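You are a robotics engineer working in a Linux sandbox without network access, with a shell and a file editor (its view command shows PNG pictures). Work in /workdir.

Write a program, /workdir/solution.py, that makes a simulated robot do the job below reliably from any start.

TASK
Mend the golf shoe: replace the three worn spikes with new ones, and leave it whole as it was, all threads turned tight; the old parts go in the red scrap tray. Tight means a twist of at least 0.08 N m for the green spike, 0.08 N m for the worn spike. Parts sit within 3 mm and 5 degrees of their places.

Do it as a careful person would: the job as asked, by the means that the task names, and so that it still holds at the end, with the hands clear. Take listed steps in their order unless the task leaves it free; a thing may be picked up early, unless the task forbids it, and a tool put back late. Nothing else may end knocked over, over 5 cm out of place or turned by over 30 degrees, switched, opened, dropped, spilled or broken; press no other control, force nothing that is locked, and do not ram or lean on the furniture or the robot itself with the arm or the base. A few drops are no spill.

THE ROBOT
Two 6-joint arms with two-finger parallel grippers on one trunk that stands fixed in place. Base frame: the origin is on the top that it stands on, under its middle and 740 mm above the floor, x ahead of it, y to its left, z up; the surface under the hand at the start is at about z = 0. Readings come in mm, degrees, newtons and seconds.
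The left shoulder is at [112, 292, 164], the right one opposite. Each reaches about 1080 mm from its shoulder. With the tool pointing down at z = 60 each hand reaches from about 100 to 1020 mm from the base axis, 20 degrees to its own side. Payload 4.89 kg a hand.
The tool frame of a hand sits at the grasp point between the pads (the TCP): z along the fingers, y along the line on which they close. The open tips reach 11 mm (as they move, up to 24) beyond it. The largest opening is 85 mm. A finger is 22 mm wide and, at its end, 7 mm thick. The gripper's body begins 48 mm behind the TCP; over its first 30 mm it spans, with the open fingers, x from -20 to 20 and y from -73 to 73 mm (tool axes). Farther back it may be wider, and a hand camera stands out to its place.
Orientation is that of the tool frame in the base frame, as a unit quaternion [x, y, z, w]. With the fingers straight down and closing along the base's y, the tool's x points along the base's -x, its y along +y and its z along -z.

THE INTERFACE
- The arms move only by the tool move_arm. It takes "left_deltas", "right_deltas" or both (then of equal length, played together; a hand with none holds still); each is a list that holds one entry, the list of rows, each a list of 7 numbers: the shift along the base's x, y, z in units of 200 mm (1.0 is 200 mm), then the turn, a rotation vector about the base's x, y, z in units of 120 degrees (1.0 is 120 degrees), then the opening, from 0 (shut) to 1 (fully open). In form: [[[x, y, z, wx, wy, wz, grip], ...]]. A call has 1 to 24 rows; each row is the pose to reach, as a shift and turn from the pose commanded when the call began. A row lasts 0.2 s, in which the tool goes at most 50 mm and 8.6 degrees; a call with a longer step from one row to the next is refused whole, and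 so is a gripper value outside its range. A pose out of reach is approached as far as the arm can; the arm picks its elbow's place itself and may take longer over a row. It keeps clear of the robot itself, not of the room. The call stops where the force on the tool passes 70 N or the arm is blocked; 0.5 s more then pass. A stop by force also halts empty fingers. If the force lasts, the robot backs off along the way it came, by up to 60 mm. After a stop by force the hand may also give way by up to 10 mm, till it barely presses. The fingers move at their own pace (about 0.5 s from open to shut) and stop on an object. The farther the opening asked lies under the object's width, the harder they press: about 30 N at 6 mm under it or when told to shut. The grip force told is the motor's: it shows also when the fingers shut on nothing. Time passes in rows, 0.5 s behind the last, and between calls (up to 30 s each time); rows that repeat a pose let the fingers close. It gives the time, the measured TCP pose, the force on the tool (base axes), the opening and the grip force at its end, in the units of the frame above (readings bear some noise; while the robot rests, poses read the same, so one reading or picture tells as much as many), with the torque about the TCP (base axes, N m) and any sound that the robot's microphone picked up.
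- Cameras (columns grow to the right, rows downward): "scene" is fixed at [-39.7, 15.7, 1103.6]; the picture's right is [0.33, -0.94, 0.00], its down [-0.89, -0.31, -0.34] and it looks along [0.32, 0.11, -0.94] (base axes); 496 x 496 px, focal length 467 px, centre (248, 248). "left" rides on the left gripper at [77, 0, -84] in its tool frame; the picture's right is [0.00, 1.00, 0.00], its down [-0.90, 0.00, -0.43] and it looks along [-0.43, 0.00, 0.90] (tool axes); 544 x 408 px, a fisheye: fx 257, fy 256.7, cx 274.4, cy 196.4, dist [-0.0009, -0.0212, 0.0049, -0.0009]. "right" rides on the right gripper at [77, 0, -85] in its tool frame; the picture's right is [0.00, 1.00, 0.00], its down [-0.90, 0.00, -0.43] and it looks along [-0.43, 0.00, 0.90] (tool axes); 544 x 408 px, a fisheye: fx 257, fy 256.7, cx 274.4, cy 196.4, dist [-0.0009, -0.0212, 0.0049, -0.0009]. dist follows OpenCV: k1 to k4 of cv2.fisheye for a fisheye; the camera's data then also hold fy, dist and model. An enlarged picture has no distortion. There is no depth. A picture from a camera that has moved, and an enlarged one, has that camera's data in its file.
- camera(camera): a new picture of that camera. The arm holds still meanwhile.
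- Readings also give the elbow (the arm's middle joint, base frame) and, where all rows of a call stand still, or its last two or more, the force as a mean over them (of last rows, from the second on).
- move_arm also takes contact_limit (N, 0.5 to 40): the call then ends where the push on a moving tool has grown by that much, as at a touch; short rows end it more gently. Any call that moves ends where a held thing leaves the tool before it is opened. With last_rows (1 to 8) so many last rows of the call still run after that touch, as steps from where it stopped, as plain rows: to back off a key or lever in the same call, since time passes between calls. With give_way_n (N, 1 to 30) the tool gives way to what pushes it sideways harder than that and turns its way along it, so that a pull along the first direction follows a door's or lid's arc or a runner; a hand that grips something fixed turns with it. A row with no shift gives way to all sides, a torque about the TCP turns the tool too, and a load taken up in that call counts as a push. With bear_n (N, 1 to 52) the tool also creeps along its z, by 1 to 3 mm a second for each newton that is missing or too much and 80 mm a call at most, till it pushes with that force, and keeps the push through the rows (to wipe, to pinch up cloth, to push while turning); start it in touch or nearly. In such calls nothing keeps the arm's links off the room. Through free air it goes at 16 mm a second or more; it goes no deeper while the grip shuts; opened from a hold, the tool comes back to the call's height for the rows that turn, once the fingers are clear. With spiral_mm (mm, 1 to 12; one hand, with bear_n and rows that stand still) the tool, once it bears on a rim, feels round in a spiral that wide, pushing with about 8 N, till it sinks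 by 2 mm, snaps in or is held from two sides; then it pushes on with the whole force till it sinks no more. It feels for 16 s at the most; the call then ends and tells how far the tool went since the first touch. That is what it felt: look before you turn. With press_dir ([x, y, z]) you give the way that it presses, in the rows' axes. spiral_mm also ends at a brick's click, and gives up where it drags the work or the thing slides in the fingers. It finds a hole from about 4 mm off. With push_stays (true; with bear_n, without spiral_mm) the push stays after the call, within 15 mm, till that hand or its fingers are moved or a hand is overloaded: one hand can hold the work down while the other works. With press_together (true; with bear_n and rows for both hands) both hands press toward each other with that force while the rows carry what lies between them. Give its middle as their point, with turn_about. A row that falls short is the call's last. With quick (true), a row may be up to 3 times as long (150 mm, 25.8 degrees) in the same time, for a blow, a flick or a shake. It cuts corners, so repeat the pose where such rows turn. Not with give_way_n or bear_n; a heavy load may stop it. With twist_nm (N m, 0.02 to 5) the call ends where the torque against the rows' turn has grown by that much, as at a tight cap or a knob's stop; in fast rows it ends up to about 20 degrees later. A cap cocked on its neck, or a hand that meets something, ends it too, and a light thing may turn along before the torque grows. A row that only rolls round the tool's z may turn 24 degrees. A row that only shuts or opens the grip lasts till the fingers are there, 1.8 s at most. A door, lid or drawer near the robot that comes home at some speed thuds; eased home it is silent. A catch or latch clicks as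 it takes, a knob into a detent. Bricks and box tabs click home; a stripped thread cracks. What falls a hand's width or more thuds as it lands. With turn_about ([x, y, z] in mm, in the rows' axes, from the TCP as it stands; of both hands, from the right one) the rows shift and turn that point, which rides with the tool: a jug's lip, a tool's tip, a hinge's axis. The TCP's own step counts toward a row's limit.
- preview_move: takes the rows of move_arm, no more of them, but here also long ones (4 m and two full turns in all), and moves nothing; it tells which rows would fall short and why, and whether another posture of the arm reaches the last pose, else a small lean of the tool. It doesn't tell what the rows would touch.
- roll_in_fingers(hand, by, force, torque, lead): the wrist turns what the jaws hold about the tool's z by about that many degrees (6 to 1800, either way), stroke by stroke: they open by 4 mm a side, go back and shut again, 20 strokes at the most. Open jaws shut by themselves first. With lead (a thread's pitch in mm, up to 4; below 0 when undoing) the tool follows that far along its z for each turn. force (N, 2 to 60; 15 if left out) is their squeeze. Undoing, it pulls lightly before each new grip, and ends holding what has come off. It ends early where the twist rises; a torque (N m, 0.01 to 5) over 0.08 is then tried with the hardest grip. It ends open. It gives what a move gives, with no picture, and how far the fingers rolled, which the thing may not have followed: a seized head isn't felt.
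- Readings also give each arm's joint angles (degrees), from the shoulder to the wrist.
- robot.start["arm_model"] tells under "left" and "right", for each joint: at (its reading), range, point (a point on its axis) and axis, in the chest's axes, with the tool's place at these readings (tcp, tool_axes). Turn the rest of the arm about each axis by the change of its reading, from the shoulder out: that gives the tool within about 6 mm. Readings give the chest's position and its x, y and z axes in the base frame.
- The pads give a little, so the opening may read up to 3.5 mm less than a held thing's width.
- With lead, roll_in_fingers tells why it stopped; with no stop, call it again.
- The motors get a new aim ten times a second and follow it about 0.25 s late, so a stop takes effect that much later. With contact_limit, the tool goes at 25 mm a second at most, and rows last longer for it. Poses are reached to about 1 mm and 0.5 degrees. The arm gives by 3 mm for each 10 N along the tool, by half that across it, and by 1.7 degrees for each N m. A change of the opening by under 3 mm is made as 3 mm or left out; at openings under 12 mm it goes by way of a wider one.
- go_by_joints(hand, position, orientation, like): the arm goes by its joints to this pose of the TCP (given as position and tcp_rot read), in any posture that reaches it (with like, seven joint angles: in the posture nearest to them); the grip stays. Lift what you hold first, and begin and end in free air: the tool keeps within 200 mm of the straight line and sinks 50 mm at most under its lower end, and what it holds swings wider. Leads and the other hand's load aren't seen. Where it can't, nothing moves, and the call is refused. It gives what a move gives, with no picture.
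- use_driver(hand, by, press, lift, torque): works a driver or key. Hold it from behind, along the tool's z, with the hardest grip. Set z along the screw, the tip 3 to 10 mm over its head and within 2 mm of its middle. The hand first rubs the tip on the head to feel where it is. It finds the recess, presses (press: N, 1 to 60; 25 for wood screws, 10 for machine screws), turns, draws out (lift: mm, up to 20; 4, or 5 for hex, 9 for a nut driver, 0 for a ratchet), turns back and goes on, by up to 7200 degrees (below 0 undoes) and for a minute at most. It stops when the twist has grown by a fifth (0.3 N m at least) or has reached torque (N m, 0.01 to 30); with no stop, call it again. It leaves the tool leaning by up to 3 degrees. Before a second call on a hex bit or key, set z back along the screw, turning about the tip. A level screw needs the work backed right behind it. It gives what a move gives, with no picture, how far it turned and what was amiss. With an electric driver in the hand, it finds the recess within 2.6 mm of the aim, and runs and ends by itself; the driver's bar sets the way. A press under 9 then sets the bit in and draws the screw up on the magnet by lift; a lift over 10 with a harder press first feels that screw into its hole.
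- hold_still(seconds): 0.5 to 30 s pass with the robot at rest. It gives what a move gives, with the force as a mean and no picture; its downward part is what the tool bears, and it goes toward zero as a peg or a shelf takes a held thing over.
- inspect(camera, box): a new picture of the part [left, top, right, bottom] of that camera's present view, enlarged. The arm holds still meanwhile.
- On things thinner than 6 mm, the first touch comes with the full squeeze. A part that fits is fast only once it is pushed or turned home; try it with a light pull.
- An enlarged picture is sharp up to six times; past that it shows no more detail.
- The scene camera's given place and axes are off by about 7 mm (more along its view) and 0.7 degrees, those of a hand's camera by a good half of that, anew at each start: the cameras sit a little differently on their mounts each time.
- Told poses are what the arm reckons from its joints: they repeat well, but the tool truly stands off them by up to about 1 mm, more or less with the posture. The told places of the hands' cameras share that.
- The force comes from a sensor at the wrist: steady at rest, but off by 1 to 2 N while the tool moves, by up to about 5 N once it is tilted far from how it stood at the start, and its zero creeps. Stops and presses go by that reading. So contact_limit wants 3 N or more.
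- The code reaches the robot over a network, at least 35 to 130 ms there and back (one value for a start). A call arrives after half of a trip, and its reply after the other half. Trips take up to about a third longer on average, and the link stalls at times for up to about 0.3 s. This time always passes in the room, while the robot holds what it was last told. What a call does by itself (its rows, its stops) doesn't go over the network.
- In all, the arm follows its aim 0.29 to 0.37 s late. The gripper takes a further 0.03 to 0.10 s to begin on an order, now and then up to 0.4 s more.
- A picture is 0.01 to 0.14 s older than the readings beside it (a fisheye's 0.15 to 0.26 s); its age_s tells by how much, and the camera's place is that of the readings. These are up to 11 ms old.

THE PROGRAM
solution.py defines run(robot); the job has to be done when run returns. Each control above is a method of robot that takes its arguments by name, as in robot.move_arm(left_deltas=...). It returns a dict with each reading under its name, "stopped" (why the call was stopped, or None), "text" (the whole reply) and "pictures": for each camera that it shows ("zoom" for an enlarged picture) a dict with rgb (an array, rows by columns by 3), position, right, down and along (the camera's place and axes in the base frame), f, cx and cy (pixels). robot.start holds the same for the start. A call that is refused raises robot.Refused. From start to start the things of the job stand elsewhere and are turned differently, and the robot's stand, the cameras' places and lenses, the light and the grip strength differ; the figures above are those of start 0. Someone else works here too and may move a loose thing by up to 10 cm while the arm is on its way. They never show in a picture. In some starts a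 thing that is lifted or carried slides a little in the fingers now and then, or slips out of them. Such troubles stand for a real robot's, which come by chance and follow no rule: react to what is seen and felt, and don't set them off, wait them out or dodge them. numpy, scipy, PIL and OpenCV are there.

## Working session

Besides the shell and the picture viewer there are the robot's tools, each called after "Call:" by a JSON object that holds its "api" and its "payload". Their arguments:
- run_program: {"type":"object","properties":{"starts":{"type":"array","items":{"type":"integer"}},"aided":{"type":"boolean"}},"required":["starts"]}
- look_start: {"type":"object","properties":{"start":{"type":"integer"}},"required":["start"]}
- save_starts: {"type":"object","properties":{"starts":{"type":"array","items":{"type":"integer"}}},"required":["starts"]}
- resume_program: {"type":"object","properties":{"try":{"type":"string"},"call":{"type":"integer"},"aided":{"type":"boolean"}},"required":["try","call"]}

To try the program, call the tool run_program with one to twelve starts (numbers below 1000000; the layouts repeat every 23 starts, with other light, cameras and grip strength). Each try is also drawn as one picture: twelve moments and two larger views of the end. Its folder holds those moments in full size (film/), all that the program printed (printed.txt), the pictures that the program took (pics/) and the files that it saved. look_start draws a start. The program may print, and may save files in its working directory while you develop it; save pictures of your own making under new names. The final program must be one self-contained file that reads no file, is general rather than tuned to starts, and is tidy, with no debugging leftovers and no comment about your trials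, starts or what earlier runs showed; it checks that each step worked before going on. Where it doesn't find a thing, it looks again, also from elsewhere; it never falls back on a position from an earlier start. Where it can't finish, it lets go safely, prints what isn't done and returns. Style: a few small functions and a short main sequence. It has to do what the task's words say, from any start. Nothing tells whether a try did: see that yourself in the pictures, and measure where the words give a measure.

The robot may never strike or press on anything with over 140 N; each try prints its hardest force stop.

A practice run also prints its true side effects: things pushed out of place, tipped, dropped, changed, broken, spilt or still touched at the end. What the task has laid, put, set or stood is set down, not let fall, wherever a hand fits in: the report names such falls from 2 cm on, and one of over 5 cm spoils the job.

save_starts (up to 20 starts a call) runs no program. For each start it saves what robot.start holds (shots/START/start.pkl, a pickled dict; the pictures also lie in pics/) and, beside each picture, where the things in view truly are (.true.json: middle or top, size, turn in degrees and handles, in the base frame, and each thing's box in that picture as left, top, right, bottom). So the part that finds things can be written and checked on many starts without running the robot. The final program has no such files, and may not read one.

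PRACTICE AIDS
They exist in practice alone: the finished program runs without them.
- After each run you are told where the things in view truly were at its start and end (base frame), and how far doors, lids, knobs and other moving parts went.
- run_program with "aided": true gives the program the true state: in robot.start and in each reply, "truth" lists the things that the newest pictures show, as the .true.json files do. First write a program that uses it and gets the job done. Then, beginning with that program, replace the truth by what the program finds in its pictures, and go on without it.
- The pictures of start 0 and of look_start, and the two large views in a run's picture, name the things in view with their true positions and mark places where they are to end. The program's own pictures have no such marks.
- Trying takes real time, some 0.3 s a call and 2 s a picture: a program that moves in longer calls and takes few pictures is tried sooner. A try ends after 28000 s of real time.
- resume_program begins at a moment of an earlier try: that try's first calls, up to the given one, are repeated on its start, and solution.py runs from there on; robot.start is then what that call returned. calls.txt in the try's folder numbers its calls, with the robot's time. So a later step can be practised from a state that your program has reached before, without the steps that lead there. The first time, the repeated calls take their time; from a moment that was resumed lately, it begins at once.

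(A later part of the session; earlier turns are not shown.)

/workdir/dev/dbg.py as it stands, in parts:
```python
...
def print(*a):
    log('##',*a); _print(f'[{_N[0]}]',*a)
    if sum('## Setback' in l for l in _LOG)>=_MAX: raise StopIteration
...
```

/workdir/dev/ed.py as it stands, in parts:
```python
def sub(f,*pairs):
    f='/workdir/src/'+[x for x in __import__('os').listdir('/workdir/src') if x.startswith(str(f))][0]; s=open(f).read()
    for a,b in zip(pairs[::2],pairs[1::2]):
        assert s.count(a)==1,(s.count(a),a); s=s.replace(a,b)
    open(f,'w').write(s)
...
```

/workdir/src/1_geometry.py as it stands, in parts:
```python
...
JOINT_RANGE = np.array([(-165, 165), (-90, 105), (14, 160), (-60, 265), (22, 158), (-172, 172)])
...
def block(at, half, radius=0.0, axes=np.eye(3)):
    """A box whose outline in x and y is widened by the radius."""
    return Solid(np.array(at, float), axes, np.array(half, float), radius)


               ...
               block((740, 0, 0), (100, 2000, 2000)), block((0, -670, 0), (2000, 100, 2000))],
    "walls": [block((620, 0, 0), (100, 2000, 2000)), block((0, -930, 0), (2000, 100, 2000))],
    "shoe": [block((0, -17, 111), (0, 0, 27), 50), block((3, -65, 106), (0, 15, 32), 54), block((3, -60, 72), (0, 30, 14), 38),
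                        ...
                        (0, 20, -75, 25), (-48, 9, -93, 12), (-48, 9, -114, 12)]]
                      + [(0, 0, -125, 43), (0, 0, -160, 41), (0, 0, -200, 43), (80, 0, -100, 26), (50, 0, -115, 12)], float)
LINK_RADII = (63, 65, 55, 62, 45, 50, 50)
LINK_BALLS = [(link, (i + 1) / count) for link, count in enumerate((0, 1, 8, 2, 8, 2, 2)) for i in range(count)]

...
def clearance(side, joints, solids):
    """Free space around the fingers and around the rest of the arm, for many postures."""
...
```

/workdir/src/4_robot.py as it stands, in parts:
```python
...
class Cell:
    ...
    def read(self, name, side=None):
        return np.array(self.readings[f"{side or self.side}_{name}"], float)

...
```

```bash
cd /workdir && cat src/6_work.py
```

```text
# ---------------------------------------------------------------- handling spikes

def grasps_for(spike):
    """Tool poses that take a spike across its rim, or else askew, or by its near side only; and how awkward each is."""
    def around(axes, pitches, skews, short, cost):
        skew, pitch, roll, offset = grid(skews, pitches, range(0, 360, 10), (-7, -4, 0, 4, 7))
        depth = np.where(pitch == 0, 1.5, np.minimum(2 + np.abs(pitch) / 20, 4)) - short
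        held = Pose(np.c_[offset, 0 * offset, TIP - depth], turn(X, skew) @ turn(Y, 180 + pitch) @ turn(Z, roll))
        return *tool_for(Pose(spike.at, axes), held), offset ** 2 / 6 + cost

    at, axes, costs = map(np.concatenate, zip(around(spike.axes, range(-170, 181, 10), [0], 0, 0),
                                              around(HERE.axes, np.r_[-65:66:10, -60, 60], range(-14, 15, 7), 0, 40),
                                              around(HERE.axes, np.r_[-65:-44:5, 45:66:5], [0], 5, 200)))
    pitch, tilt = angle(axes[..., 2], -spike.axes[:, 2]), angle(axes[..., 2], -Z)
    costs += 25 * (pitch > 1) + 60 * (pitch > 141) + pitch / 3 + np.abs(angle(axes[..., 1], spike.axes[:, 2]) - 90)
    return Pose(at, axes), costs + np.where(tilt < 67, tilt / 8, np.inf)


def pick_up(cell, point, kind):
    """Take a loose spike by its rim, squarely if there is room; returns its pose in the tool frame."""
    spike = measure_spike(cell, point, kind)
    poses, costs = grasps_for(spike)
    index = cell.approach(poses, costs, but=point)
    grasp = Pose(poses.at[index], poses.axes[index])
    log("grasp", held_by(grasp, spike).at, "pitch", angle(grasp.axes[:, 2], -spike.axes[:, 2]), "skew", angle(grasp.axes[:, 1], spike.axes[:, 2]) - 90, "tilt", angle(grasp.axes[:, 2], -Z))
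    misses = [np.median(np.abs(outline_misses(*seen, spike, kind))) for seen in sighting(cell, spike.at, kind)]
    log("recheck", *misses)
    if min(misses, default=np.inf) > 1.5:
        raise Setback(f"the {kind} spike has moved")
    if cell.slide(grasp, 5, contact_limit=5) and norm(cell.tool().at - grasp.at) > 2:
        raise Setback("the fingers met something on the way to the spike")
    cell.settle(grasp)
    cell.set_grip(SHUT)
    log("gap", cell.read("finger_gap"), cell.read("force"))
    if not 9 < cell.read("finger_gap") < 27:
        cell.set_grip(OPEN)
        raise Setback("the fingers missed the spike")
    lift(cell)
    return held_by(grasp, spike)


def lift(cell):
    """Raise what the fingers hold, unless it resists."""
    if cell.slide(Pose(backed(cell.tool(), 5).at + 4 * Z, cell.tool().axes), 2, contact_limit=8):
        raise Setback("the spike does not come away")
    cell.slide(backed(cell.tool(), STANDOFF - 5), 8, rest=2)


def hover_over(cell, held, spots):
    """Bring the held spike over one of the spots, as upright as may be; returns the pose to let go and the spot."""
    which, yaw, lean = grid(range(len(spots)), range(0, 360, 30), range(-60, 61, 5))
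    axes = downward(yaw) @ turn(Y, lean)
    spike_low, fingers_low = ((axes[:, 2] @ (points - held.at).T).min(1)
                              for points in (place(held, np.vstack(SPIKES["green"])), FINGERS))
    drop = np.maximum(spike_low - fingers_low + 1.5, 0)
    poses = Pose(spots[which.astype(int)] + np.outer(drop - spike_low, Z) - axes @ held.at, axes)
    tilt = angle(axes @ held.axes[:, 2], Z)
    index = cell.approach(poses, 2 * np.where(tilt < 105, tilt, 330 - tilt) + 5 * drop + np.abs(lean) / 4 + 3 * which)
    log("put down", spots[int(which[index])], "lean", lean[index], "tilt", tilt[index], "drop", drop[index])
    return Pose(poses.at[index], axes[index]), spots[int(which[index])]


def release_at(cell, goal):
    """Lower the spike until it touches, and let go."""
    if not cell.slide(Pose(goal.at + 4 * Z, goal.axes), 5, contact_limit=4):
        cell.slide(Pose(goal.at - 6 * Z, goal.axes), 1, contact_limit=3)
    log("touch", cell.tool().at - goal.at, cell.read("force"))
    if norm(cell.tool().at - goal.at) > 7.5:
        raise Setback("something is in the way of setting the spike down")
    cell.slide(Pose(cell.tool().at + 0.5 * Z, goal.axes))
    cell.set_grip(OPEN)
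    cell.slide(backed(cell.tool(), STANDOFF))


def put_aside(cell, held):
    """Stand the held spike on a clear part of the table nearby, where it can be taken squarely."""
    spots = grid(range(200, 461, 20), range(-160, 361, 20), [0]).T
    low, high = (distance_to(cell.obstacles()[len(TABLE):], spots + height * Z) for height in (0, SOLE))
    costs = 20 * np.maximum(60 - low, 0) + 5 * np.maximum(130 - high, 0) + norm(spots - cell.tool().at)
    release_at(cell, hover_over(cell, held, spots[np.argsort(costs)[[0, 3, 10, 30, 80]]])[0])


def put_in_tray(cell, held):
    """Set the held spike down in the tray, after a last look whether the spot below is free and red."""
    for _ in range(4):
        tray = cell.things["tray"]
        spots = place(tray, grid(range(-40, 41, 20), (-14, 0, 14), [TRAY_FLOOR]).T)
        taken = [at for at in cell.loose["worn"] if in_tray(cell, at)]
        room = [min([norm(spot - at) for at in taken] + [36]) - norm(spot - tray.at) / 20 for spot in spots]
        goal, spot = hover_over(cell, held, spots[np.argsort(room)[-2:]])
        below = np.nan_to_num(cell.zoom(spot).sample(redness, round_edge(spot, 6, 3)))
        log("tray", np.mean(below > 0.1), np.median(below))
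        if np.mean(below > 0.1) > 0.6:
            return release_at(cell, goal)
        survey(cell)
    raise Setback("the tray is not where it was seen")


def grip_head(cell, socket, twist):
    """Bring the open fingers around the spike in a socket, twisted from the shoe's length, and just clear of the sole."""
    axes = cell.things["shoe"].axes @ downward(twist + np.array([0, 180]))
    axes = axes[cell.approach(Pose(socket - (TIP + 3) * axes[..., 2], axes), np.array([0, 50]), but=socket)]
    head = measure_circle(cell, "head", socket)
    cell.settle(Pose(head + (TIP + 15) * Z, axes))
    cell.slide(Pose(head + (TIP - 5) * Z, axes), 1, contact_limit=3)
    touch = cell.tool().at[2]
    log("sole touch", touch - SOLE - TIP, cell.read("force"))
    if abs(touch - SOLE - TIP + 0.7) > 3:
        raise Setback("the fingers did not come down on the sole")
    cell.settle(Pose(np.r_[head[:2], touch + 2], axes))


def unscrew(cell, socket):
    """Turn the spike out of a socket and lift it."""
    grip_head(cell, socket, -45)
    cell.readings = cell.robot.roll_in_fingers(hand=cell.side, by=-720, force=25, torque=0.4, lead=-2)
    log("unscrew", cell.readings["stopped"], cell.readings["fingers rolled"], cell.read("finger_gap"), cell.read("finger_force"), cell.tool().at - socket, cell.joints()[[0, 5]])
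    if "come off" not in (cell.readings["stopped"] or ""):
        raise Setback("the worn spike did not come out")
    cell.grip = SHUT
    lift(cell)


def touch_socket(cell, hole, held, axes):
    """Stand the held spike upright on a hole; returns its pose in the tool frame and the tool's pose at the touch."""
    def pose(height):
        # Along the camera's line of sight the stud meets the hole however deep it sits in the fingers.
        upright = turn_onto(axes @ held.axes[:, 2], Z) @ axes
        sight = upright @ (held.at - cell.lens(HERE).at)
        return Pose(hole + (STUD_END - 0.7) * Z - upright @ held.at + height * sight / sight[2], upright)

    cell.slide(pose(8), 6, rest=2, contact_limit=8)
    held = measure_held(cell, held)
    if not is_square(held):
        raise Setback("the spike has shifted in the fingers")
    cell.settle(pose(5))
    cell.slide(pose(-6), 0.6, contact_limit=3)
    log("insert", cell.tool().at - pose(0).at, cell.read("force"))
    return held, Pose(np.r_[pose(0).at[:2], cell.tool().at[2]], pose(0).axes)


def start_thread(cell, socket, held):
    """Set the held spike into a socket and turn it until its thread holds against a light pull."""
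    heading = inverse(cell.side, Pose(socket + TIP * Z, downward(45)))[0]
    axes = downward(heading + np.array([120, 90, 150]))
    axes = axes[cell.approach(Pose(socket + STUD_END * Z - axes @ held.at, axes), np.array([0, 10, 10]), but=socket)]
    hole = measure_circle(cell, "socket", socket)
    for aim in hole + np.array([(0, 0, 0), (1.2, 0, 0), (-1.2, 0, 0), (0, 1.2, 0), (0, -1.2, 0)]) @ axes.T:
        held, touch = touch_socket(cell, aim, held, axes)
        depth = np.clip(touch.at[2] - TIP - SOLE - 1, 0.8, 2.7)
        cell.swing(touch, aim, -360 * depth / PITCH, bear_n=4)
        turned = cell.tool()
        holds = cell.slide(Pose(turned.at + 6 * Z, turned.axes), 0.7, contact_limit=5)
        log("sunk", turned.at[2] - touch.at[2], "tips", turned.at[2] - TIP - SOLE, "pull", bool(holds), cell.tool().at[2] - turned.at[2], cell.read("force"))
        if holds and cell.tool().at[2] - turned.at[2] < 3:
            cell.set_grip(OPEN)
            cell.slide(backed(cell.tool(), STANDOFF))
            return
        cell.slide(backed(turned, 15))
        cell.swing(cell.tool(), aim, 360 * depth / PITCH)
    raise Setback("the new spike's thread did not take")


def tighten(cell, socket):
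    """Turn a spike until the twist reaches TORQUE with the fingers clear of its neighbours, and see that it sits flat."""
    for _ in range(4):
        grip_head(cell, socket, 30)
        reply = cell.readings = cell.robot.roll_in_fingers(hand=cell.side, by=360, force=25, torque=TORQUE, lead=0.5)
        log("tighten", reply["stopped"], reply["fingers rolled"], cell.tool().at - socket, cell.joints()[[0, 5]], cell.read("force"))
        cell.slide(backed(cell.tool(), STANDOFF), rest=2)
        if "torque asked" in (reply["stopped"] or "") and abs(reply["fingers rolled"]) < 15:
            measure_circle(cell, "head", socket)
            cell.tight.add(norm(socket_places(cell.things["shoe"]) - socket).argmin())
            return
    raise Setback("the new spike did not come tight")


def is_square(held):
    return angle(held.axes[:, 2], -Z) < 8 and abs(held.at[0]) < 9


def back_off(cell):
    """After a setback: draw the hand back, and set down whatever it holds."""
    if cell.holding() and cell.slide(backed(cell.tool(), 10), 2, contact_limit=12):
        cell.set_grip(OPEN)
    if not cell.holding():
        cell.set_grip(OPEN)
    if cell.tool().at[2] < SOLE + TIP + STANDOFF:
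        cell.slide(backed(cell.tool(), 25), 5, contact_limit=15)
    if cell.holding():
        put_aside(cell, SQUARELY)


# ---------------------------------------------------------------- the job

def still_to_do(cell):
    """What the last look showed to be missing."""
    counts = {"worn spikes are in the shoe": cell.sockets.count("worn"),
              "worn spikes are not in the tray": WORN_COUNT - scrapped(cell),
              "sockets lack a tight new spike": len(SOCKETS) - len(cell.tight)}
    return [f"{count} {what}" for what, count in counts.items() if count > 0]


def remove_worn(cell, socket):
    unscrew(cell, socket)
    put_in_tray(cell, SQUARELY)


def gather_worn(cell, point):
    put_in_tray(cell, pick_up(cell, point, "worn"))


def fit_new(cell, point):
    """Screw a loose new spike into the nearest empty socket; one that can't be taken squarely is set aside first."""
    held = pick_up(cell, point, "green")
    socket = min(open_sockets(cell, "empty"), key=lambda socket: norm(socket - point), default=None)
    if socket is None or not is_square(held):
        put_aside(cell, held)
    else:
        start_thread(cell, socket, held)
        tighten(cell, socket)


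def pass_over(cell, point):
    """Let the left arm bring a loose spike to where the right one can take it."""
    kind = "green" if any(at is point for at in cell.loose["green"]) else "worn"
    cell.use("left")
    if not cell.mounts["left"].any():
        calibrate(cell, socket_places(cell.things["shoe"])[list(cell.tight)])
    put_aside(cell, pick_up(cell, point, kind))


def open_sockets(cell, state):
    """The places of the sockets in this state that still need work."""
    places = socket_places(cell.things["shoe"])
    return [places[i] for i, seen in enumerate(cell.sockets) if seen == state and i not in cell.tight]


def choose_step(cell):
    """The next action with its place: the plain way first, others once that has failed; None if none is left."""
    worn, slack = open_sockets(cell, "worn"), open_sockets(cell, "green")
    strays = [at for at in cell.loose["worn"] if not in_tray(cell, at) and len(worn) + scrapped(cell) < WORN_COUNT][:4]
    new = cell.loose["green"] if open_sockets(cell, "empty") else []
    # What seems to sit in a socket but can't be turned may only have fallen onto it.
    ways = [(0, tighten, slack), (0, remove_worn, worn), (0, gather_worn, strays), (0, fit_new, new),
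            (1, gather_worn, worn), (1, fit_new, slack), (1, pass_over, [at for at in new + strays if at[1] > 0])]
    steps = []
    for delay, action, places in ways:
        for at in places:
            failures = sum(failed is action and norm(at - where) < 20 for failed, where in cell.failures)
            if failures < ATTEMPTS:
                steps.append((delay + failures, len(steps), (action, at)))
    return min(steps)[-1] if steps else None


def attempt(cell, action, *arguments):
    """Whether an action worked; if it didn't, the hand is drawn back and emptied."""
    try:
        action(cell, *arguments)
        return True
    except (Setback, cell.robot.Refused) as trouble:
        print("Setback:", trouble)
        if action is not back_off:
            attempt(cell, back_off)
        return False


def run(robot):
    cell, idle = Cell(robot), 0
    for _ in range(ROUNDS):
        step = attempt(cell, survey) and choose_step(cell)
        idle = 0 if step else idle + 1
        if not still_to_do(cell) or idle == ATTEMPTS:
            break
        if step and not attempt(cell, *step):
            cell.failures.append(step)
    attempt(cell, Cell.travel, RAISED[cell.side])
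    print("Not done: " + "; ".join(still_to_do(cell)) if still_to_do(cell) else "The shoe is mended.")
```

```bash
cd /workdir && cat src/5_looking.py; cat dev/dbg.py dev/mk.sh dev/x3.py dev/ed.py dev/lg.sh
```

```text
# ---------------------------------------------------------------- looking

LOOKOUTS = np.array([(240, 20, 340, 0), (330, 230, 340, 0), (300, 300, 340, 90), (350, -200, 300, 0),
                     (230, 230, 330, 10), (480, 0, 340, 0), (260, -140, 340, 30), (370, 330, 340, 150)], float)
CALIBRATION_POSES = [(0, 0, 60, -30), (0, 0, 60, 90), (0, 0, 60, 180), (40, 85, 75, 90), (40, -85, 75, 90), (0, 0, 200, 90)]
HIDEOUTS = [("shoe", (20, -60, 9)), ("shoe", (-15, -60, 9)), ("shoe", (0, -5, 9)), ("leaflet", (-50, -170, 9))]


def locate_shoe(cell):
    """Find the shoe, and find it more exactly once the camera is calibrated on it."""
    overview = next((view for view in looks(cell) if find_shoe(view)), None)
    if overview is None:
        raise Setback("the shoe was not found")
    cell.things["shoe"] = find_shoe(overview)
    calibrate(cell, [socket for socket in socket_places(cell.things["shoe"]) if socket_state([overview], socket) == "green"])
    shoe = find_shoe(View(overview.picture, cell.mounts[cell.side])) or cell.things["shoe"]
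    cell.things.update(shoe=shoe, walls=shoe)


def calibrate(cell, sockets):
    """Learn how the camera sits on the hand, from six looks at the green spike in one of the sockets."""
    mark = max(sockets, key=lambda socket: socket[0] + cell.dice.uniform(0, 5)) + (SEATED - SOLE) * Z
    sightings = []
    for *offset, yaw in CALIBRATION_POSES:
        axes = downward(MIRROR[cell.side] * yaw)
        posture = inverse(cell.side, Pose(mark - axes @ offset, axes))
        if np.isfinite(posture).all() and cell.travel(posture):
            sightings += sighting(cell, mark, "green")

    def misses(values):
        spike = Pose(mark + (*values[6:8], 0), turn(Z, values[8]))
        return np.concatenate([outline_misses(View(view.picture, values[:6]), outline, spike) for view, outline in sightings]
                              + [values[:3] / 50, values[3:6] / 5])

    fits = [least_squares(misses, np.r_[np.zeros(8), yaw], loss="soft_l1", f_scale=0.15) for yaw in (0, 20, 40)]
    fit = min(fits, key=lambda fit: fit.cost)
    log("calibration", len(sightings), fit.x, np.abs(fit.fun).mean())
    if len(sightings) < 5 or np.abs(fit.fun).mean() > 0.4:
        raise Setback("the camera could not be calibrated")
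    cell.mounts[cell.side] = fit.x[:6]


def sighting(cell, point, kind):
    """An enlarged picture with the outline of the spike at a point (as a list, empty if there is none)."""
    view = cell.zoom(point)
    outline = silhouette(view, point, kind)
    return [] if outline is None else [(view, outline)]


def loose_spikes(cell, views, kind):
    """Where spikes lie, other than in the shoe's sockets; the clearest first."""
    shoe, sockets = cell.shapes("shoe"), socket_places(cell.things["shoe"])
    screens = (cell.shapes("leaflet", "walls") + MAST + arm_solids("left", cell.joints("left"))
               + arm_solids("right", cell.joints("right"))[:1])
    found = []
    for view, height in product(views, (STUD_END + 2, SOLE + 6)):
        measure, least = telltale(kind, height)
        for at, contrast in patches(view, measure, height, least):
            sight = np.linspace(view.at, at, 200)
            on_sole = distance_to(shoe, at - 15 * Z) < -7 and norm(sockets - at).min() > 16 and view.looks_down_on(at)
            in_sight = (distance_to(shoe, sight).min() > (-6 if kind == "green" else 3)
                        and distance_to(screens, sight).min() > 0)
            if on_sole if height > SOLE else in_sight and distance_to(shoe, at) > 4:
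                found.append((at, min(contrast, 2.4) / norm(at - view.at)))
    places = []
    for at, _ in sorted(found, key=lambda seen: -sum(weight for other, weight in [seen, *found] if norm(seen[0] - other) < 10)):
        if all(norm(at - other) > 19 for other in places):
            places.append(at)
    return places


def in_tray(cell, at):
    tray = cell.things.get("tray")
    return tray is not None and np.all(np.abs((at - tray.at) @ tray.axes) < (68, 48, 25))


def scrapped(cell):
    return sum(in_tray(cell, at) for at in cell.loose["worn"])


def looks(cell):
    """Pictures from the lookouts and then from low down, under the shoe and the leaflet."""
    for lookout in LOOKOUTS:
        *at, yaw = lookout + cell.dice.uniform(-1, 1, 4) * (15, 25, 5, 8)
        posture = inverse(cell.side, Pose(np.array(at), downward(yaw)))
        if np.isfinite(posture).all() and cell.travel(posture):
            yield cell.look()
    for name, spot in HIDEOUTS:
        with suppress(Setback, KeyError):
            view_spike(cell, place(cell.things[name], [spot])[0], [])
            yield cell.look()


def survey(cell):
    """Look around until all things and all spikes are accounted for, or there is nowhere left to look from."""
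    cell.use("right")
    if "walls" not in cell.things:
        locate_shoe(cell)
    views = []
    for view in looks(cell):
        views.append(view)
        if len(views) < 4:
            continue
        seen = {"tray": find_tray(views), "holder": find_holder(views), "leaflet": find_leaflet(views)}
        cell.things.update({name: pose for name, pose in seen.items() if pose})
        if seen["leaflet"]:
            cell.things.pop("unseen", None)
        cell.sockets = [socket_state(views, socket) for socket in socket_places(cell.things["shoe"])]
        cell.loose = {kind: loose_spikes(cell, views, kind) for kind in SPIKES}
        green = cell.sockets.count("green") + len(cell.loose["green"])
        worn = cell.sockets.count("worn") + scrapped(cell) + cell.holding()
        if all(seen.values()) and green >= len(SOCKETS) and worn >= WORN_COUNT:
            break
    if len(views) < 4:
        raise Setback("the arm could not look around")
    cell.tight = cell.tight or {i for i, state in enumerate(cell.sockets) if state == "green"}
    log("survey", len(views), "".join(state[0] for state in cell.sockets), [k for k, v in seen.items() if not v], "G", *cell.loose["green"], "W", *[at for at in cell.loose["worn"] if not in_tray(cell, at)])


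def view_spike(cell, point, earlier):
    """Go where the camera has a clear view of a point, from another side than the earlier views."""
    tilt, heading, distance = grid((12, 25, 38, 52), range(0, 360, 20), (200, 280, 380))
    outward = turn(Z, heading) @ turn(Y, tilt) @ Z
    steps = np.geomspace(20, 200, 16)
    room = distance_to(cell.obstacles(point)[len(TABLE):], point + steps[:, None] * outward[:, None]).min(1)
    costs = distance / 10 + np.abs(tilt - 25) / 3 + 8 * np.maximum(14 - room, 0) + np.where(room > 0, 0, np.inf)
    for view in earlier:
        costs += 2 * np.maximum(45 - angle(outward, view.at - point), 0)
    lens = cell.lens(HERE)
    which, roll, aside = grid(range(len(costs)), range(0, 360, 45), (-30, 0, 30))
    which = which.astype(int)
    axes = (turn(Z, heading[which]) @ turn(Y, 180 + tilt[which]) @ turn(Z, roll) @ turn(X, -12) @ turn(Y, aside)
            @ lens.axes.T)
    poses = Pose(point + (distance[:, None] * outward)[which] - axes @ lens.at, axes)
    cell.approach(poses, costs[which] + angle(axes[..., 2], -Z) / 4 + np.abs(aside) / 10, 0, 12)


def measure_spike(cell, point, kind):
    """The pose of a loose spike, from enlarged pictures taken from two or three sides."""
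    sightings = []
    for tolerance in (None, 0.25, 0.45):
        view_spike(cell, point, [view for view, _ in sightings])
        seen = sighting(cell, point, kind)
        if not seen:
            break
        sightings += seen
        if tolerance:
            miss, spike = spike_from_scratch(sightings, kind)
            log("measured", spike.at, "tilt", angle(spike.axes[:, 2], Z), "miss", miss)
            if miss < tolerance and norm(spike.at - point) < 35:
                sunk = min(place(spike, np.vstack(SPIKES[kind]))[:, 2].min(), 0)
                return Pose(spike.at - sunk * Z, spike.axes)
    raise Setback(f"the {kind} spike is not where it was seen")


def measure_held(cell, held):
    """The pose of the green spike between the pads, in the tool frame."""
    tool = cell.tool()
    guess = Pose(place(tool, [held.at])[0], tool.axes @ held.axes)
    view = cell.zoom(guess.at)
    outline = outline_between_pads(view, guess.at)
    if outline is None:
        raise Setback("no new spike shows between the fingers")

    def ties(spike):
        _, y, z = (spike.at - guess.at) @ tool.axes
        return [5 * y, 4 * z, 200 * spike.axes[:, 2] @ tool.axes[:, 1]]

    def fit(pitch, roll):
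        start = Pose(guess.at, turn(tool.axes[:, 1], pitch) @ guess.axes @ turn(Z, roll))
        rough = fit_spike([(view, outline)], start, "green", 1.5, 10, ties)[1]
        return fit_spike([(view, outline)], rough, "green", ties=ties)

    miss, spike = min((fit(*turns) for turns in product((0, -25, 25), (0, 30))), key=lambda result: result[0])
    held = held_by(tool, spike)
    log("held", held.at, held.axes[:, 2] * 57, "miss", miss)
    if miss > 0.55:
        raise Setback("the spike in the fingers could not be made out")
    return held


def measure_circle(cell, name, socket):
    """The middle of an empty socket or of a spike's head in it, at the level of the sole."""
    guesses = np.r_[socket[:2], 0] + grid(np.arange(-5, 5.1, 0.5), np.arange(-5, 5.1, 0.5), [0]).T
    found = find_edges(name, [cell.zoom(socket)], guesses, 0.4)
    log("circle", name, LAST, found and (found.at - socket)[:2])
    if found is None:
        raise Setback(f"no {name} shows where one should be")
    return found.at + SOLE * Z



import sys as _sys, time as _time
np.set_printoptions(precision=1,suppress=True,linewidth=200)
_LOG=[]; _N=[0]
def log(*a):
    _LOG.append(f'[{_N[0]}] '+' '.join(f'{float(x):.2f}' if isinstance(x,(float,np.floating)) or (isinstance(x,np.ndarray) and x.ndim==0) else str(x) for x in a))
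_print=print
def print(*a):
    log('##',*a); _print(f'[{_N[0]}]',*a)
    if sum('## Setback' in l for l in _LOG)>=_MAX: raise StopIteration
_MAX=7
class _R:
    def __init__(s,r):
        s._r=r; s.start=r.start; s.Refused=r.Refused
        if r.start['clock']>0: s.start={**r.start,'pictures':{k:r.camera(camera=k)['pictures'][k] for k in MIRROR}}; _N[0]=2
    def __getattr__(s,k):
        f=getattr(s._r,k)
        def g(**kw):
            _N[0]+=1; r=f(**kw)
            if r.get('stopped') and k=='move_arm' and 'contact_limit' not in kw: log('STOP',r['stopped'][:60],r['right_position'])
            if k=='preview_move' and 'fall short' in r['text']: log('PREVIEW',r['text'][:260].replace('\n',' '))
            for l in r['text'].split('\n'):
                if 'sound' in l.lower() or 'microphone' in l.lower(): log('SOUND',l[:150])
            return r
        return g
_run=run
def run(robot):
    t=_time.process_time()
    try: _run(_R(robot))
    except StopIteration: pass
    finally:
        log('cpu',_time.process_time()-t); open('log.txt','w').write('\n'.join(_LOG)+'\n')
cd /workdir; cat src/*.py dev/dbg.py "$@" > solution.py; python3 -m pyflakes solution.py 2>/dev/null; python3 -c "import solution"
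_job=_run
def _run(robot):
    c=Cell(robot); survey(c); sp=measure_spike(c,c.loose['green'][0],'green'); c.loose['green']=[]
    goal=Pose(np.array(_AT,float),np.eye(3)); po,co=grasps_for(goal); R=c.rank(po,co,35,1,goal.at); i=R[0][0]
    there=Pose(po.at[i],po.axes[i]); held=held_by(there,goal); log('held',held.at,held.axes[:,2])
    P=tool_for(Pose(np.tile(sp.at,(36,1)),turn(Z,np.arange(0,360,10.))),held)
    j=c.approach(P,np.abs(P.axes[...,1]@sp.axes[:,2])*300); g=Pose(P.at[j],P.axes[j]); c.slide(g,5,contact_limit=5); c.set_grip(SHUT); log('gap',c.read('finger_gap')); lift(c); c.zoom(c.tool().at)
    c.approach(Pose(there.at[None],there.axes[None]),np.zeros(1)); log(c.slide(Pose(there.at+Z,there.axes),4,contact_limit=5)); c.set_grip(OPEN); c.slide(backed(c.tool(),35)); c.travel(RAISED['right'])
    robot.start={**c.readings,'pictures':{k:robot.camera(camera=k)['pictures'][k] for k in MIRROR}}
    log('PLACED'); _job(robot)
_AT=(243,156,7.2); _MAX=4
def sub(f,*pairs):
    f='/workdir/src/'+[x for x in __import__('os').listdir('/workdir/src') if x.startswith(str(f))][0]; s=open(f).read()
    for a,b in zip(pairs[::2],pairs[1::2]):
        assert s.count(a)==1,(s.count(a),a); s=s.replace(a,b)
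    open(f,'w').write(s)
def fn(f,name,new):
    import re
    f='/workdir/src/'+[x for x in __import__('os').listdir('/workdir/src') if x.startswith(str(f))][0]; s=open(f).read()
    m=re.search(r'^( *)def '+name+r'\(.*?\n(?=\n*(\1\S|\S|\Z))',s,re.S|re.M); assert m,name
    open(f,'w').write(s[:m.start()]+new.strip('\n')+'\n'+s[m.end():] if new else s[:m.start()]+s[m.end():].lstrip('\n'))
cut -c1-170 runs/$1/log.txt | grep -v -e "circle" -e "sole touch" -e "tighten" -e "tray " -e "unscrew" -e "] touch" -e "] gap" -e recheck | sed 's/ W .*//' | awk -F'[][]' -v a=${2:-0} -v b=${3:-9999} '$2>=a && $2<=b'
```

```bash
cd /workdir && cat src/2_pictures.py src/3_spikes.py; ls runs | tail -20
```

```text
# ---------------------------------------------------------------- pictures

COMPASS = (turn(Z, np.arange(0, 360, 7.5)) @ X)[:, :2]


class View:
    """A picture with its camera; `mount` shifts and turns the camera from where it is told to be."""

    def __init__(self, picture, mount=np.zeros(6), told=None):
        self.picture, self.rgb = picture, picture["rgb"]
        told = told or Pose(np.array(picture["position"]), np.array([picture[k] for k in ("right", "down", "along")]).T)
        self.at, self.axes = told.at + told.axes @ mount[:3], told.axes @ turn_by(mount[3:])
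        self.focal = np.array([picture["f"], picture.get("fy", picture["f"])])
        self.centre = np.array([picture["cx"], picture["cy"]]) - 0.5
        self.fisheye = np.r_[picture["dist"][::-1], 1] if picture.get("model") == "fisheye" else None

    def pixels(self, points):
        local = (points - self.at) @ self.axes
        if self.fisheye is None:
            return self.centre + self.focal * local[..., :2] / np.maximum(local[..., 2:], 1e-3)
        aside = norm(local[..., :2])[..., None] + 1e-9
        off = np.arctan2(aside, local[..., 2:])
        return self.centre + self.focal * local[..., :2] / aside * off * np.polyval(self.fisheye, np.minimum(off, 1.5) ** 2)

    def rays(self, pixels):
        flat = (pixels - self.centre) / self.focal
        off = bent = norm(flat)[..., None] + 1e-9
        depth = np.ones_like(bent)
        if self.fisheye is not None:
            for _ in range(6):
                off = bent / np.polyval(self.fisheye, off ** 2)
            depth = bent / np.tan(off)
        return unit(np.concatenate([flat, depth], -1) @ self.axes.T)

    def on_level(self, pixels, height):
        rays = self.rays(pixels)
        return self.at + rays * (height - self.at[2]) / np.minimum(rays[..., 2:], -1e-3)

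    def looks_down_on(self, point):
        return angle(self.at - point, Z) < 55

    def usable(self):
        """Where the picture shows the room rather than the hand or the lens's rim."""
        rows, columns = np.indices(self.rgb.shape[:2])
        if self.fisheye is None:
            return rows >= 0
        x, y = np.abs(columns - self.centre[0]) / self.focal[0], (rows - self.centre[1]) / self.focal[1]
        return (np.hypot(x, y) < 1.0) & (y < 0.08 + 0.6 * np.maximum(x - 0.3, 0))

    def sample(self, measure, points):
        """A measure of the picture's colour at the points; NaN where they aren't seen."""
        image = np.where(self.usable(), measure(self.rgb), np.nan)
        return map_coordinates(image, np.moveaxis(self.pixels(points), -1, 0)[::-1], order=1, cval=np.nan)


def channels(rgb):
    return np.moveaxis(cv2.GaussianBlur(rgb.astype(np.float32), (0, 0), 0.7), -1, 0)


def is_green(rgb):
    red, green, blue = channels(rgb)
    return (2 * green - red - blue > 0.2 * (red + green + blue) + 4) & (green > red) & (blue < 0.7 * green)


def greyness(rgb):
    """High on a worn spike, as against the wood, the tray and new spikes."""
    red, green, blue = np.log(channels(rgb) + 8)
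    return np.where(redness(rgb) > 0.15, -1, blue - np.maximum(red, green))


def redness(rgb):
    red, green, blue = np.log(channels(rgb) + 8)
    return np.minimum(red + blue - 2 * green, red - green)


def brightness(rgb):
    return np.log(channels(rgb)[1] + 8)


def paleness(rgb):
    return np.log(channels(rgb)[2] + 8)


def outlines(mask):
    found = cv2.findContours(mask.astype(np.uint8), cv2.RETR_EXTERNAL, cv2.CHAIN_APPROX_NONE)[0]
    return [outline[:, 0].astype(np.float32) for outline in found if len(outline) >= 10]


def middle(outline):
    return np.array(cv2.minEnclosingCircle(outline)[0])


def round_edge(centre, radius, margin, count=24):
    """Pairs of points on either side of a circle; a negative margin puts the outer one first."""
    ring = turn(Z, np.arange(count) * 360 / count) @ X
    return np.stack([centre + (radius - margin) * ring, centre + (radius + margin) * ring], 1)


def square_edge(centre, half, margin, axes=np.eye(3)):
    """Pairs of points just inside and just outside a rectangle."""
    pairs = [[(out + part * np.cross(Z, out)) * (*half, 0) + shift * out for shift in (-margin, margin)]
             for out in (X, Y, -X, -Y) for part in np.linspace(-0.8, 0.8, 5)]
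    return centre + np.array(pairs) @ axes.T


EDGES = {
    "leaflet": (paleness, 0.3, 8.0, square_edge((-21, 0, 132), (152, 210), 6, turn(Y, -60))),
    "tray": (redness, 0.3, 4.0, square_edge((0, 0, 24), (75, 55), 4)),
    "holder": (paleness, 0.15, 3.0, np.vstack([square_edge((0, 0, 17), (80, 35), 3)]
                                              + [round_edge((x, 0, 17), 4.5, -4, 4) for x in (-50, 0, 50)])),
    "head": (brightness, 0.3, 0.5, round_edge((0, 0, SEATED + 2), 12, 0.6)),
    "socket": (brightness, 0.5, 0.5, np.vstack([round_edge((0, 0, SOLE), 7.5, 0.6), round_edge((0, 0, SOLE), 5.1, -0.6)])),
}


def on_table(x, y, yaw):
    return Pose(np.stack([x, y, 0 * x], -1), turn(Z, yaw))


def find_edges(name, views, guesses, least=0.5):
    """The pose, near one of the guesses (x, y, yaw), at which a thing's edges show best; None if they don't."""
    measure, contrast, step, pairs = EDGES[name]

    def scores(guesses):
        points = place(on_table(*guesses.T), pairs.reshape(-1, 3))
        values = np.array([view.sample(measure, points) for view in views])
        edges = np.tanh((values[..., ::2] - values[..., 1::2]) / contrast)
        return np.mean(np.nansum(edges, 0) / np.maximum(np.isfinite(edges).sum(0), 1), -1)

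    if len(guesses) == 0:
        return None
    best = guesses[np.concatenate([scores(part) for part in np.array_split(guesses, len(guesses) // 5000 + 1)]).argmax()]
    for size in (step, step / 2, step / 3):
        guesses = best + size * grid(*[range(-3, 4)] * 3).T * (1, 1, 57 / np.abs(pairs[..., :2]).max())
        found = scores(guesses)
        best = np.average(guesses, 0, np.exp(40 * found))
    global LAST; LAST = found.max()
    return on_table(*best) if found.max() > least else None


def dark_spots(view, height):
    darkness = cv2.morphologyEx(brightness(view.rgb), cv2.MORPH_BLACKHAT, np.ones((13, 13)))
    peaks = (darkness > 0.5) & (darkness == cv2.dilate(darkness, np.ones((9, 9)))) & view.usable()
    spots = view.on_level(np.argwhere(peaks)[:, ::-1], height)
    around = view.sample(brightness, spots[:, None] + round_edge(0, 8, 0, 8)[:, 0])
    return spots[around.min(1) > view.sample(brightness, spots) + 0.4]


def find_holder(views):
    holes = np.vstack([dark_spots(view, 17) for view in views])
    guesses = [(*(hole + turn(Z, yaw) @ (x, 0, 0))[:2], yaw) for hole in holes for yaw in range(0, 360, 4) for x in (0, 50)]
    return find_edges("holder", views, np.array(guesses), 0.25)


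def find_tray(views):
    guesses = []
    for view in views:
        for outline in outlines((redness(view.rgb) > 0.3) & view.usable()):
            (x, y), size, _ = cv2.minAreaRect(view.on_level(outline, 20)[:, :2].astype(np.float32))
            if 60 < max(size) < 220:
                guesses.extend((x, y, 0) + grid(range(-40, 41, 5), range(-40, 41, 5), range(0, 180, 6)).T)
    return find_edges("tray", views, np.array(guesses))


def find_leaflet(views):
    return find_edges("leaflet", views, grid(range(350, 750, 12), range(100, 650, 12), range(-28, 29, 4)).T, 0.3)


def patches(view, measure, height, least):
    """The places at a height where a patch of a spike's size stands out, each with its contrast."""
    level = np.moveaxis(np.mgrid[0:720:2, -560:720:2, height:height + 1][..., 0], 0, -1)
    image = view.sample(measure, level).astype(np.float32)
    inner, outer = (np.sort([np.roll(image, shift, (0, 1)) for shift in np.round(steps * COMPASS[::4]).astype(int)], 0)
                    for steps in (3, 9))
    contrast = cv2.GaussianBlur(np.nan_to_num(inner[5] - outer[8]) / least, (0, 0), 1.5)
    peaks = (contrast > 1) & (contrast == cv2.dilate(contrast, np.ones((15, 15)))) & (norm(level - view.at) < 650)
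    return list(zip(level[peaks], contrast[peaks]))


def socket_places(shoe):
    return place(shoe, np.c_[SOCKETS, np.full(len(SOCKETS), SOLE)])


def find_shoe(view):
    """The shoe's pose from the green spikes that fit its pattern of sockets, or None."""
    seen = []
    for outline in outlines(is_green(view.rgb) & view.usable()):
        centre, radius = cv2.minEnclosingCircle(view.on_level(outline, SEATED + 1.5)[:, :2].astype(np.float32))
        if 9 < radius < 18:
            seen.append(complex(*centre))
    seen, pattern = np.array(seen), SOCKETS @ (1, 1j)
    best, shoe = 3.0, None
    for (a, b), (c, d) in product(permutations(seen, 2), permutations(pattern, 2)):
        if abs(d - c) < 150 or abs(abs(b - a) / abs(d - c) - 1) > 0.06:
            continue
        misses = np.abs((a + (pattern - c) * (b - a) / (d - c))[:, None] - seen)
        match = misses.min(1) < 5
        score = np.sum(1 - misses.min(1)[match] / 10)
        if score > best:
            ours, theirs = pattern[match], seen[misses.argmin(1)[match]]
            yaw = np.angle(np.vdot(ours - ours.mean(), theirs - theirs.mean()))
            at = theirs.mean() - ours.mean() * np.exp(1j * yaw)
            best, shoe = score, Pose(np.array([at.real, at.imag, 0]), turn(Z, np.degrees(yaw)))
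    return shoe


def socket_state(views, socket):
    """Whether a socket holds a green spike or a worn one, or is empty."""
    views = [view for view in views if view.looks_down_on(socket)] or views
    head = np.vstack([*round_edge(socket + 4 * Z, 6, 4, 12)])
    sole = np.vstack([*round_edge(socket, 17, 1, 12)])
    if np.nanmean([view.sample(is_green, head) for view in views]) > 0.2:
        return "green"
    contrast = [view.sample(brightness, head) - view.sample(brightness, sole) for view in views]
    return "worn" if np.nanmedian(contrast) > 0.25 else "empty"


# ---------------------------------------------------------------- spikes in pictures

def telltale(kind, height):
    """The measure of colour by which a spike stands out at this height, and by how much at least."""
    return (is_green, 0.4) if kind == "green" else (greyness, 0.1) if height < SOLE else (brightness, 0.4)


def spike_mask(view, point, kind):
    if kind == "green":
        return is_green(view.rgb)
    measure, least = telltale(kind, point[2])
    inner, outer = np.nan_to_num(np.sort(view.sample(measure, round_edge(point, 12, 7)), 0)[12])
    return measure(view.rgb) > outer + max(0.6 * (inner - outer), least)


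def silhouette(view, point, kind="green"):
    """The outline of the spike nearest to a point. Glare whitens its faces, so its colours are learned on the spot."""
    scale = view.focal[0] / norm(point - view.at)
    sure = cv2.erode(spike_mask(view, point, kind).astype(np.uint8), np.ones((5, 5))) > 0
    pixels = np.moveaxis(np.indices(sure.shape, np.float32)[::-1], 0, -1)
    if not sure.any():
        return None
    centre = pixels[sure][norm(pixels[sure] - view.pixels(point)).argmin()]
    for reach in (16, 18, 18, 16):
        away = norm(pixels - centre) / scale
        seeds = pixels[sure & (away < reach)]
        centre = middle(seeds)
    labels = np.where(away < 17.5, cv2.GC_PR_BGD, cv2.GC_BGD).astype(np.uint8)
    cv2.fillConvexPoly(labels, cv2.convexHull(seeds).astype(int), cv2.GC_PR_FGD)
    labels[sure] = cv2.GC_FGD
    x, y, w, h = cv2.boundingRect((away < 22).astype(np.uint8))
    box = np.s_[y:y + h, x:x + w]
    labels = cv2.grabCut(view.rgb[box].copy(), labels[box].copy(), None, None, None, 3, cv2.GC_INIT_WITH_MASK)[0]
    outline = max(outlines(labels % 2), key=cv2.contourArea, default=None)
    if outline is None or cv2.contourArea(outline) < 100 * scale ** 2:
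        return None
    return outline[np.arange(120) * len(outline) // 120] + np.float32((x, y))


def outline_between_pads(view, point):
    """The upper and lower edge of a green spike in the fingers, short of the pads, which shine green beside it."""
    scale = view.focal[0] / norm(point - view.at)
    band = np.abs(np.arange(view.rgb.shape[1]) - view.pixels(point)[0]) < 10.3 * scale
    _, labels, stats, _ = cv2.connectedComponentsWithStats(cv2.medianBlur(np.uint8(is_green(view.rgb) & band), 5))
    if len(stats) < 2 or stats[1:, cv2.CC_STAT_AREA].max() < 100 * scale ** 2:
        return None
    spike = labels == 1 + stats[1:, cv2.CC_STAT_AREA].argmax()
    return np.array([(column, row) for column in np.flatnonzero(spike.any(0))[::5]
                     for row in np.flatnonzero(spike[:, column])[[0, -1]]], float)


def outline_misses(view, outline, spike, kind="green"):
    """How far each point of an outline lies outside the spike's silhouette."""
    reach = (view.pixels(spike.at + SPIKES[kind] @ spike.axes.T) @ COMPASS.T).max(1)
    return ((outline @ COMPASS.T)[:, None] - reach).max(2).min(1) * norm(spike.at - view.at) / view.focal[0]


def fit_spike(sightings, guess, kind, softness=0.25, steps=30, ties=lambda spike: []):
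    """The mean miss and the pose, near the guess, that best explains the (view, outline) pairs."""
    def pose(change):
        return Pose(guess.at + change[:3], turn_by(5 * change[3:]) @ guess.axes)

    def misses(spike):
        return np.concatenate([outline_misses(view, outline, spike, kind) for view, outline in sightings])

    def softened(change):
        spike = pose(change)
        off = misses(spike) / softness
        return np.r_[np.sign(off) * np.sqrt(np.log1p(off ** 2)), ties(spike)]

    best = pose(least_squares(softened, np.zeros(6), max_nfev=steps, x_scale=3.0).x)
    return np.minimum(np.abs(misses(best)), 1).mean(), best


def spike_from_scratch(sightings, kind="green"):
    """Like fit_spike, for a spike that may lie any way up."""
    rays = [view.rays(middle(outline)) for view, outline in sightings]
    across = [np.eye(3) - np.outer(ray, ray) for ray in rays]
    at = np.linalg.solve(sum(across), sum(a @ view.at for a, (view, _) in zip(across, sightings)))
    leans = [(0, 0), (180, 0), *product((45, 90, 135), range(0, 360, 60))]
    guesses = [Pose(at, turn(Z, yaw) @ turn(Y, tilt) @ turn(Z, roll)) for (tilt, yaw), roll in product(leans, (0, 30))]
    thinned = [(view, outline[::2]) for view, outline in sightings]
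    rough = sorted((fit_spike(thinned, guess, kind, 1.0, 7) for guess in guesses), key=lambda fit: fit[0])
    return min((fit_spike(sightings, spike, kind) for _, spike in rough[:5]), key=lambda fit: fit[0])


021_start15
021_start16
021_start17
021_start18
021_start19
021_start20
021_start22
022_start12
022_start15
022_start18
023_start15
024_start10
024_start14
024_start15
025_start18
026_start18
027_start12
028_start12
029_start12
030_start12
```

```bash
cd /workdir && ls runs/030_start12 runs/029_start12; cat runs/030_start12/log.txt | head; cat runs/029_start12/log.txt | cut -c1-200; cat dev/x2.py
```

```text
runs/029_start12:
calls.txt
film
film.png
log.txt
pics
printed.txt
solution.py

runs/030_start12:
calls.txt
film
film.png
log.txt
pics
printed.txt
solution.py
[2] [ 28.6  52.4  59.3  52.2 101.6  -8.3]
[2] [[  60.  -420.     0. ]
 [  60.  -420.   164. ]
 [  -6.1 -298.8  164. ]
 [ 289.6 -137.7  423.3]
 [ 352.3 -252.7  423.3]
 [ 672.1  -78.3  278.4]
 [ 611.3   33.2  278.4]
 [ 655.8   57.5  192.2]]
[2] [ 352. -253.  424.] [-0.2  0.1 -2.1]
[33] calibration 6 [-3.  -1.   4.4  0.5  0.2 -0.1 -3.5 -2.9 60.1] 0.10
[46] survey 4 gggggge [] G [ 476. -120.    9.] W
[53] measured [ 479.  -119.9    8.1] tilt 27.25 miss 0.08
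[53] held [-7.   0.  19.3] [ 0.9  0.1 -0.4]
[58] STOP stopped in row 11 (right hand): the arm was blocked (forearm [500.2, -83.2, 72.1]
[58] cpu 16.00
def _run(robot):
    c=Cell(robot); c.side='right'; q=c.joints(); log(q); log(forward('right',q)[0]); log(c.read('elbow'),c.read('force'))
    c.things={'walls':on_table(*np.array([228.,166,0]))}; log(clearance('right',q[None],c.obstacles())); robot.camera(camera='scene')
```

```bash
cd /workdir && python3 - <<'E'
import sys; sys.path.insert(0,'dev')
from ed import *
sub(1,'"walls": [block((620, 0, 0)','"walls": [block((590, 0, 0)',
'''LINK_BALLS = [(link, (i + 1) / count) for link, count in enumerate((0, 1, 8, 2, 8, 2, 2)) for i in range(count)]''',
'''LINK_BALLS = ([(3, -0.15), (5, -0.3), (6, -0.3)]
              + [(link, (i + 1) / count) for link, count in enumerate((0, 1, 8, 2, 8, 2, 2)) for i in range(count)])''',
'''                      + [(0, 0, -125, 43), (0, 0, -160, 41), (0, 0, -200, 43), (80, 0, -100, 26), (50, 0, -115, 12)], float)''',
'''                      + [(0, 0, -125, 43), (0, 0, -160, 41), (0, 0, -200, 43), (0, 0, -270, 48),
                         (80, 0, -100, 26), (50, 0, -115, 12)], float)''')
E
python3 - <<'E'
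import sys; sys.path.insert(0,'/workdir')
exec(open('/workdir/src/1_geometry.py').read())
q=np.array([[28.6,52.4,59.3,52.2,101.6,-8.3]])
print(clearance('right',q,[block((228+590,0,0),(100,2000,2000))]))
# self-collision effect of the new hand ball
rng=np.random.default_rng(0)
Q=rng.uniform(JOINT_RANGE[:,0],JOINT_RANGE[:,1],(20000,6))
a=clearance('right',Q,[block((9000,0,0),(1,1,1))])[1]
HAND_BALLS=np.delete(HAND_BALLS,-3,0)
b=clearance('right',Q,[block((9000,0,0),(1,1,1))])[1]
print((a>4).mean(),(b>4).mean(),np.percentile(a,[25,50,75,99]),np.percentile(b,[25,50,75,99]))
E
```

```text
(array([189.36255089]), array([-22.30339588]))
0.8159 0.81795 [14.74644782 42.02254449 53.39848235 68.49936743] [ 19.26166395  60.26391798  83.4580195  100.89508372]
```

```bash
cd /workdir && sh dev/mk.sh dev/x3.py
```

```text
(no output)
```

Call:
{"api": "resume_program", "payload": {"try": "022_start12", "call": 409}}

```text
start 12: the program ran to its end; ended at 1489 s after 280 calls; force stops 0; side effects: none; picture: runs/031_start12/film.png
truly, at the start (base frame, mm): green spike middle [255.0, -56.0, 141.0], turned -90.0 degrees; green spike middle [287.0, 222.0, 8.0], turned -90.0 degrees; green spike middle [193.0, 271.0, 8.0], turned -16.0 degrees; green spike middle [207.0, 66.0, 141.0], turned -90.0 degrees; green spike middle [259.0, 116.0, 141.0], turned -90.0 degrees; green spike middle [119.0, 148.0, 8.0], turned -178.0 degrees; green spike middle [228.0, 166.0, 141.0], turned -90.0 degrees; worn spike middle [215.0, -56.0, 141.0], turned -90.0 degrees; worn spike middle [258.0, 66.0, 141.0], turned -90.0 degrees; worn spike middle [202.0, 116.0, 141.0], turned -90.0 degrees; red scrap tray top [310.0, -220.0, 4.0], turned -90.0 degrees;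 leaflet middle [493.0, 425.0, 133.0], turned -88.0 degrees; spike holder middle [300.0, 320.0, 9.0], turned -90.0 degrees; red scrap tray middle [310.0, -220.0, 13.0], turned -90.0 degrees
truly, at the end (base frame, mm): green spike middle [255.0, -56.0, 141.0], turned -90.0 degrees; green spike middle [258.0, 66.0, 141.0], turned 35.0 degrees; green spike middle [202.0, 116.0, 141.0], turned -72.0 degrees; green spike middle [207.0, 66.0, 141.0], turned -90.0 degrees; green spike middle [259.0, 116.0, 141.0], turned -90.0 degrees; green spike middle [243.0, 156.0, 8.0], turned 127.0 degrees; green spike middle [228.0, 166.0, 141.0], turned -90.0 degrees; spike holder middle [300.0, 320.0, 9.0], turned -90.0 degrees; leaflet middle [493.0, 425.0, 133.0], turned -88.0 degrees
[143] Setback: there is no free way to the place
[179] Setback: there is no free way to the place
[240] Setback: there is no free way to the place
[280] Setback: there is no free way to the place
```

```bash
cd /workdir && cut -c1-220 runs/031_start12/log.txt
```

```text
[33] calibration 6 [-2.  -0.8  4.5  0.5 -0.1 -0.2 -3.4 -2.6  0.2] 0.11
[46] survey 4 gggggge [] G [ 476. -122.    9.] W
[52] measured [ 478.8 -120.1    7.7] tilt 27.89 miss 0.09
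[52] held [-0.  -0.  24.3] [-0.7  0.  -0.7]
[58] gap 24.80
[61] carry [511. -93.  54.] [511. -93. 200.] [382. -79. 413.] [279. 177.  49.]
[72] None
[80] PLACED
[110] calibration 6 [-2.3 -1.   4.1  0.6 -0.1  0.1 -3.5 -2.8 -0.1] 0.11
[137] survey 8 gggggge [] G [240. 154.   9.] W
[143] measured [243.  156.    7.5] tilt 28.18 miss 0.18
[143] ## Setback: there is no free way to the place
[173] survey 8 gggggge [] G [240. 154.   9.] W
[179] measured [243.2 156.3   7.7] tilt 28.46 miss 0.16
[179] ## Setback: there is no free way to the place
[209] survey 8 gggggge [] G [240. 154.   9.] W
[231] calibration 6 [ 1.7 -0.5  0.2  0.4  0.1  0.  -0.3  0.9  5.4] 0.08
[240] measured [243.1 156.3   6.9] tilt 26.42 miss 0.17
[240] ## Setback: there is no free way to the place
[273] survey 8 gggggge [] G [240. 154.   9.] W
[280] measured [242.9 156.1   7.4] tilt 26.04 miss 0.18
[280] ## Setback: there is no free way to the place
[280] cpu 135.56
```

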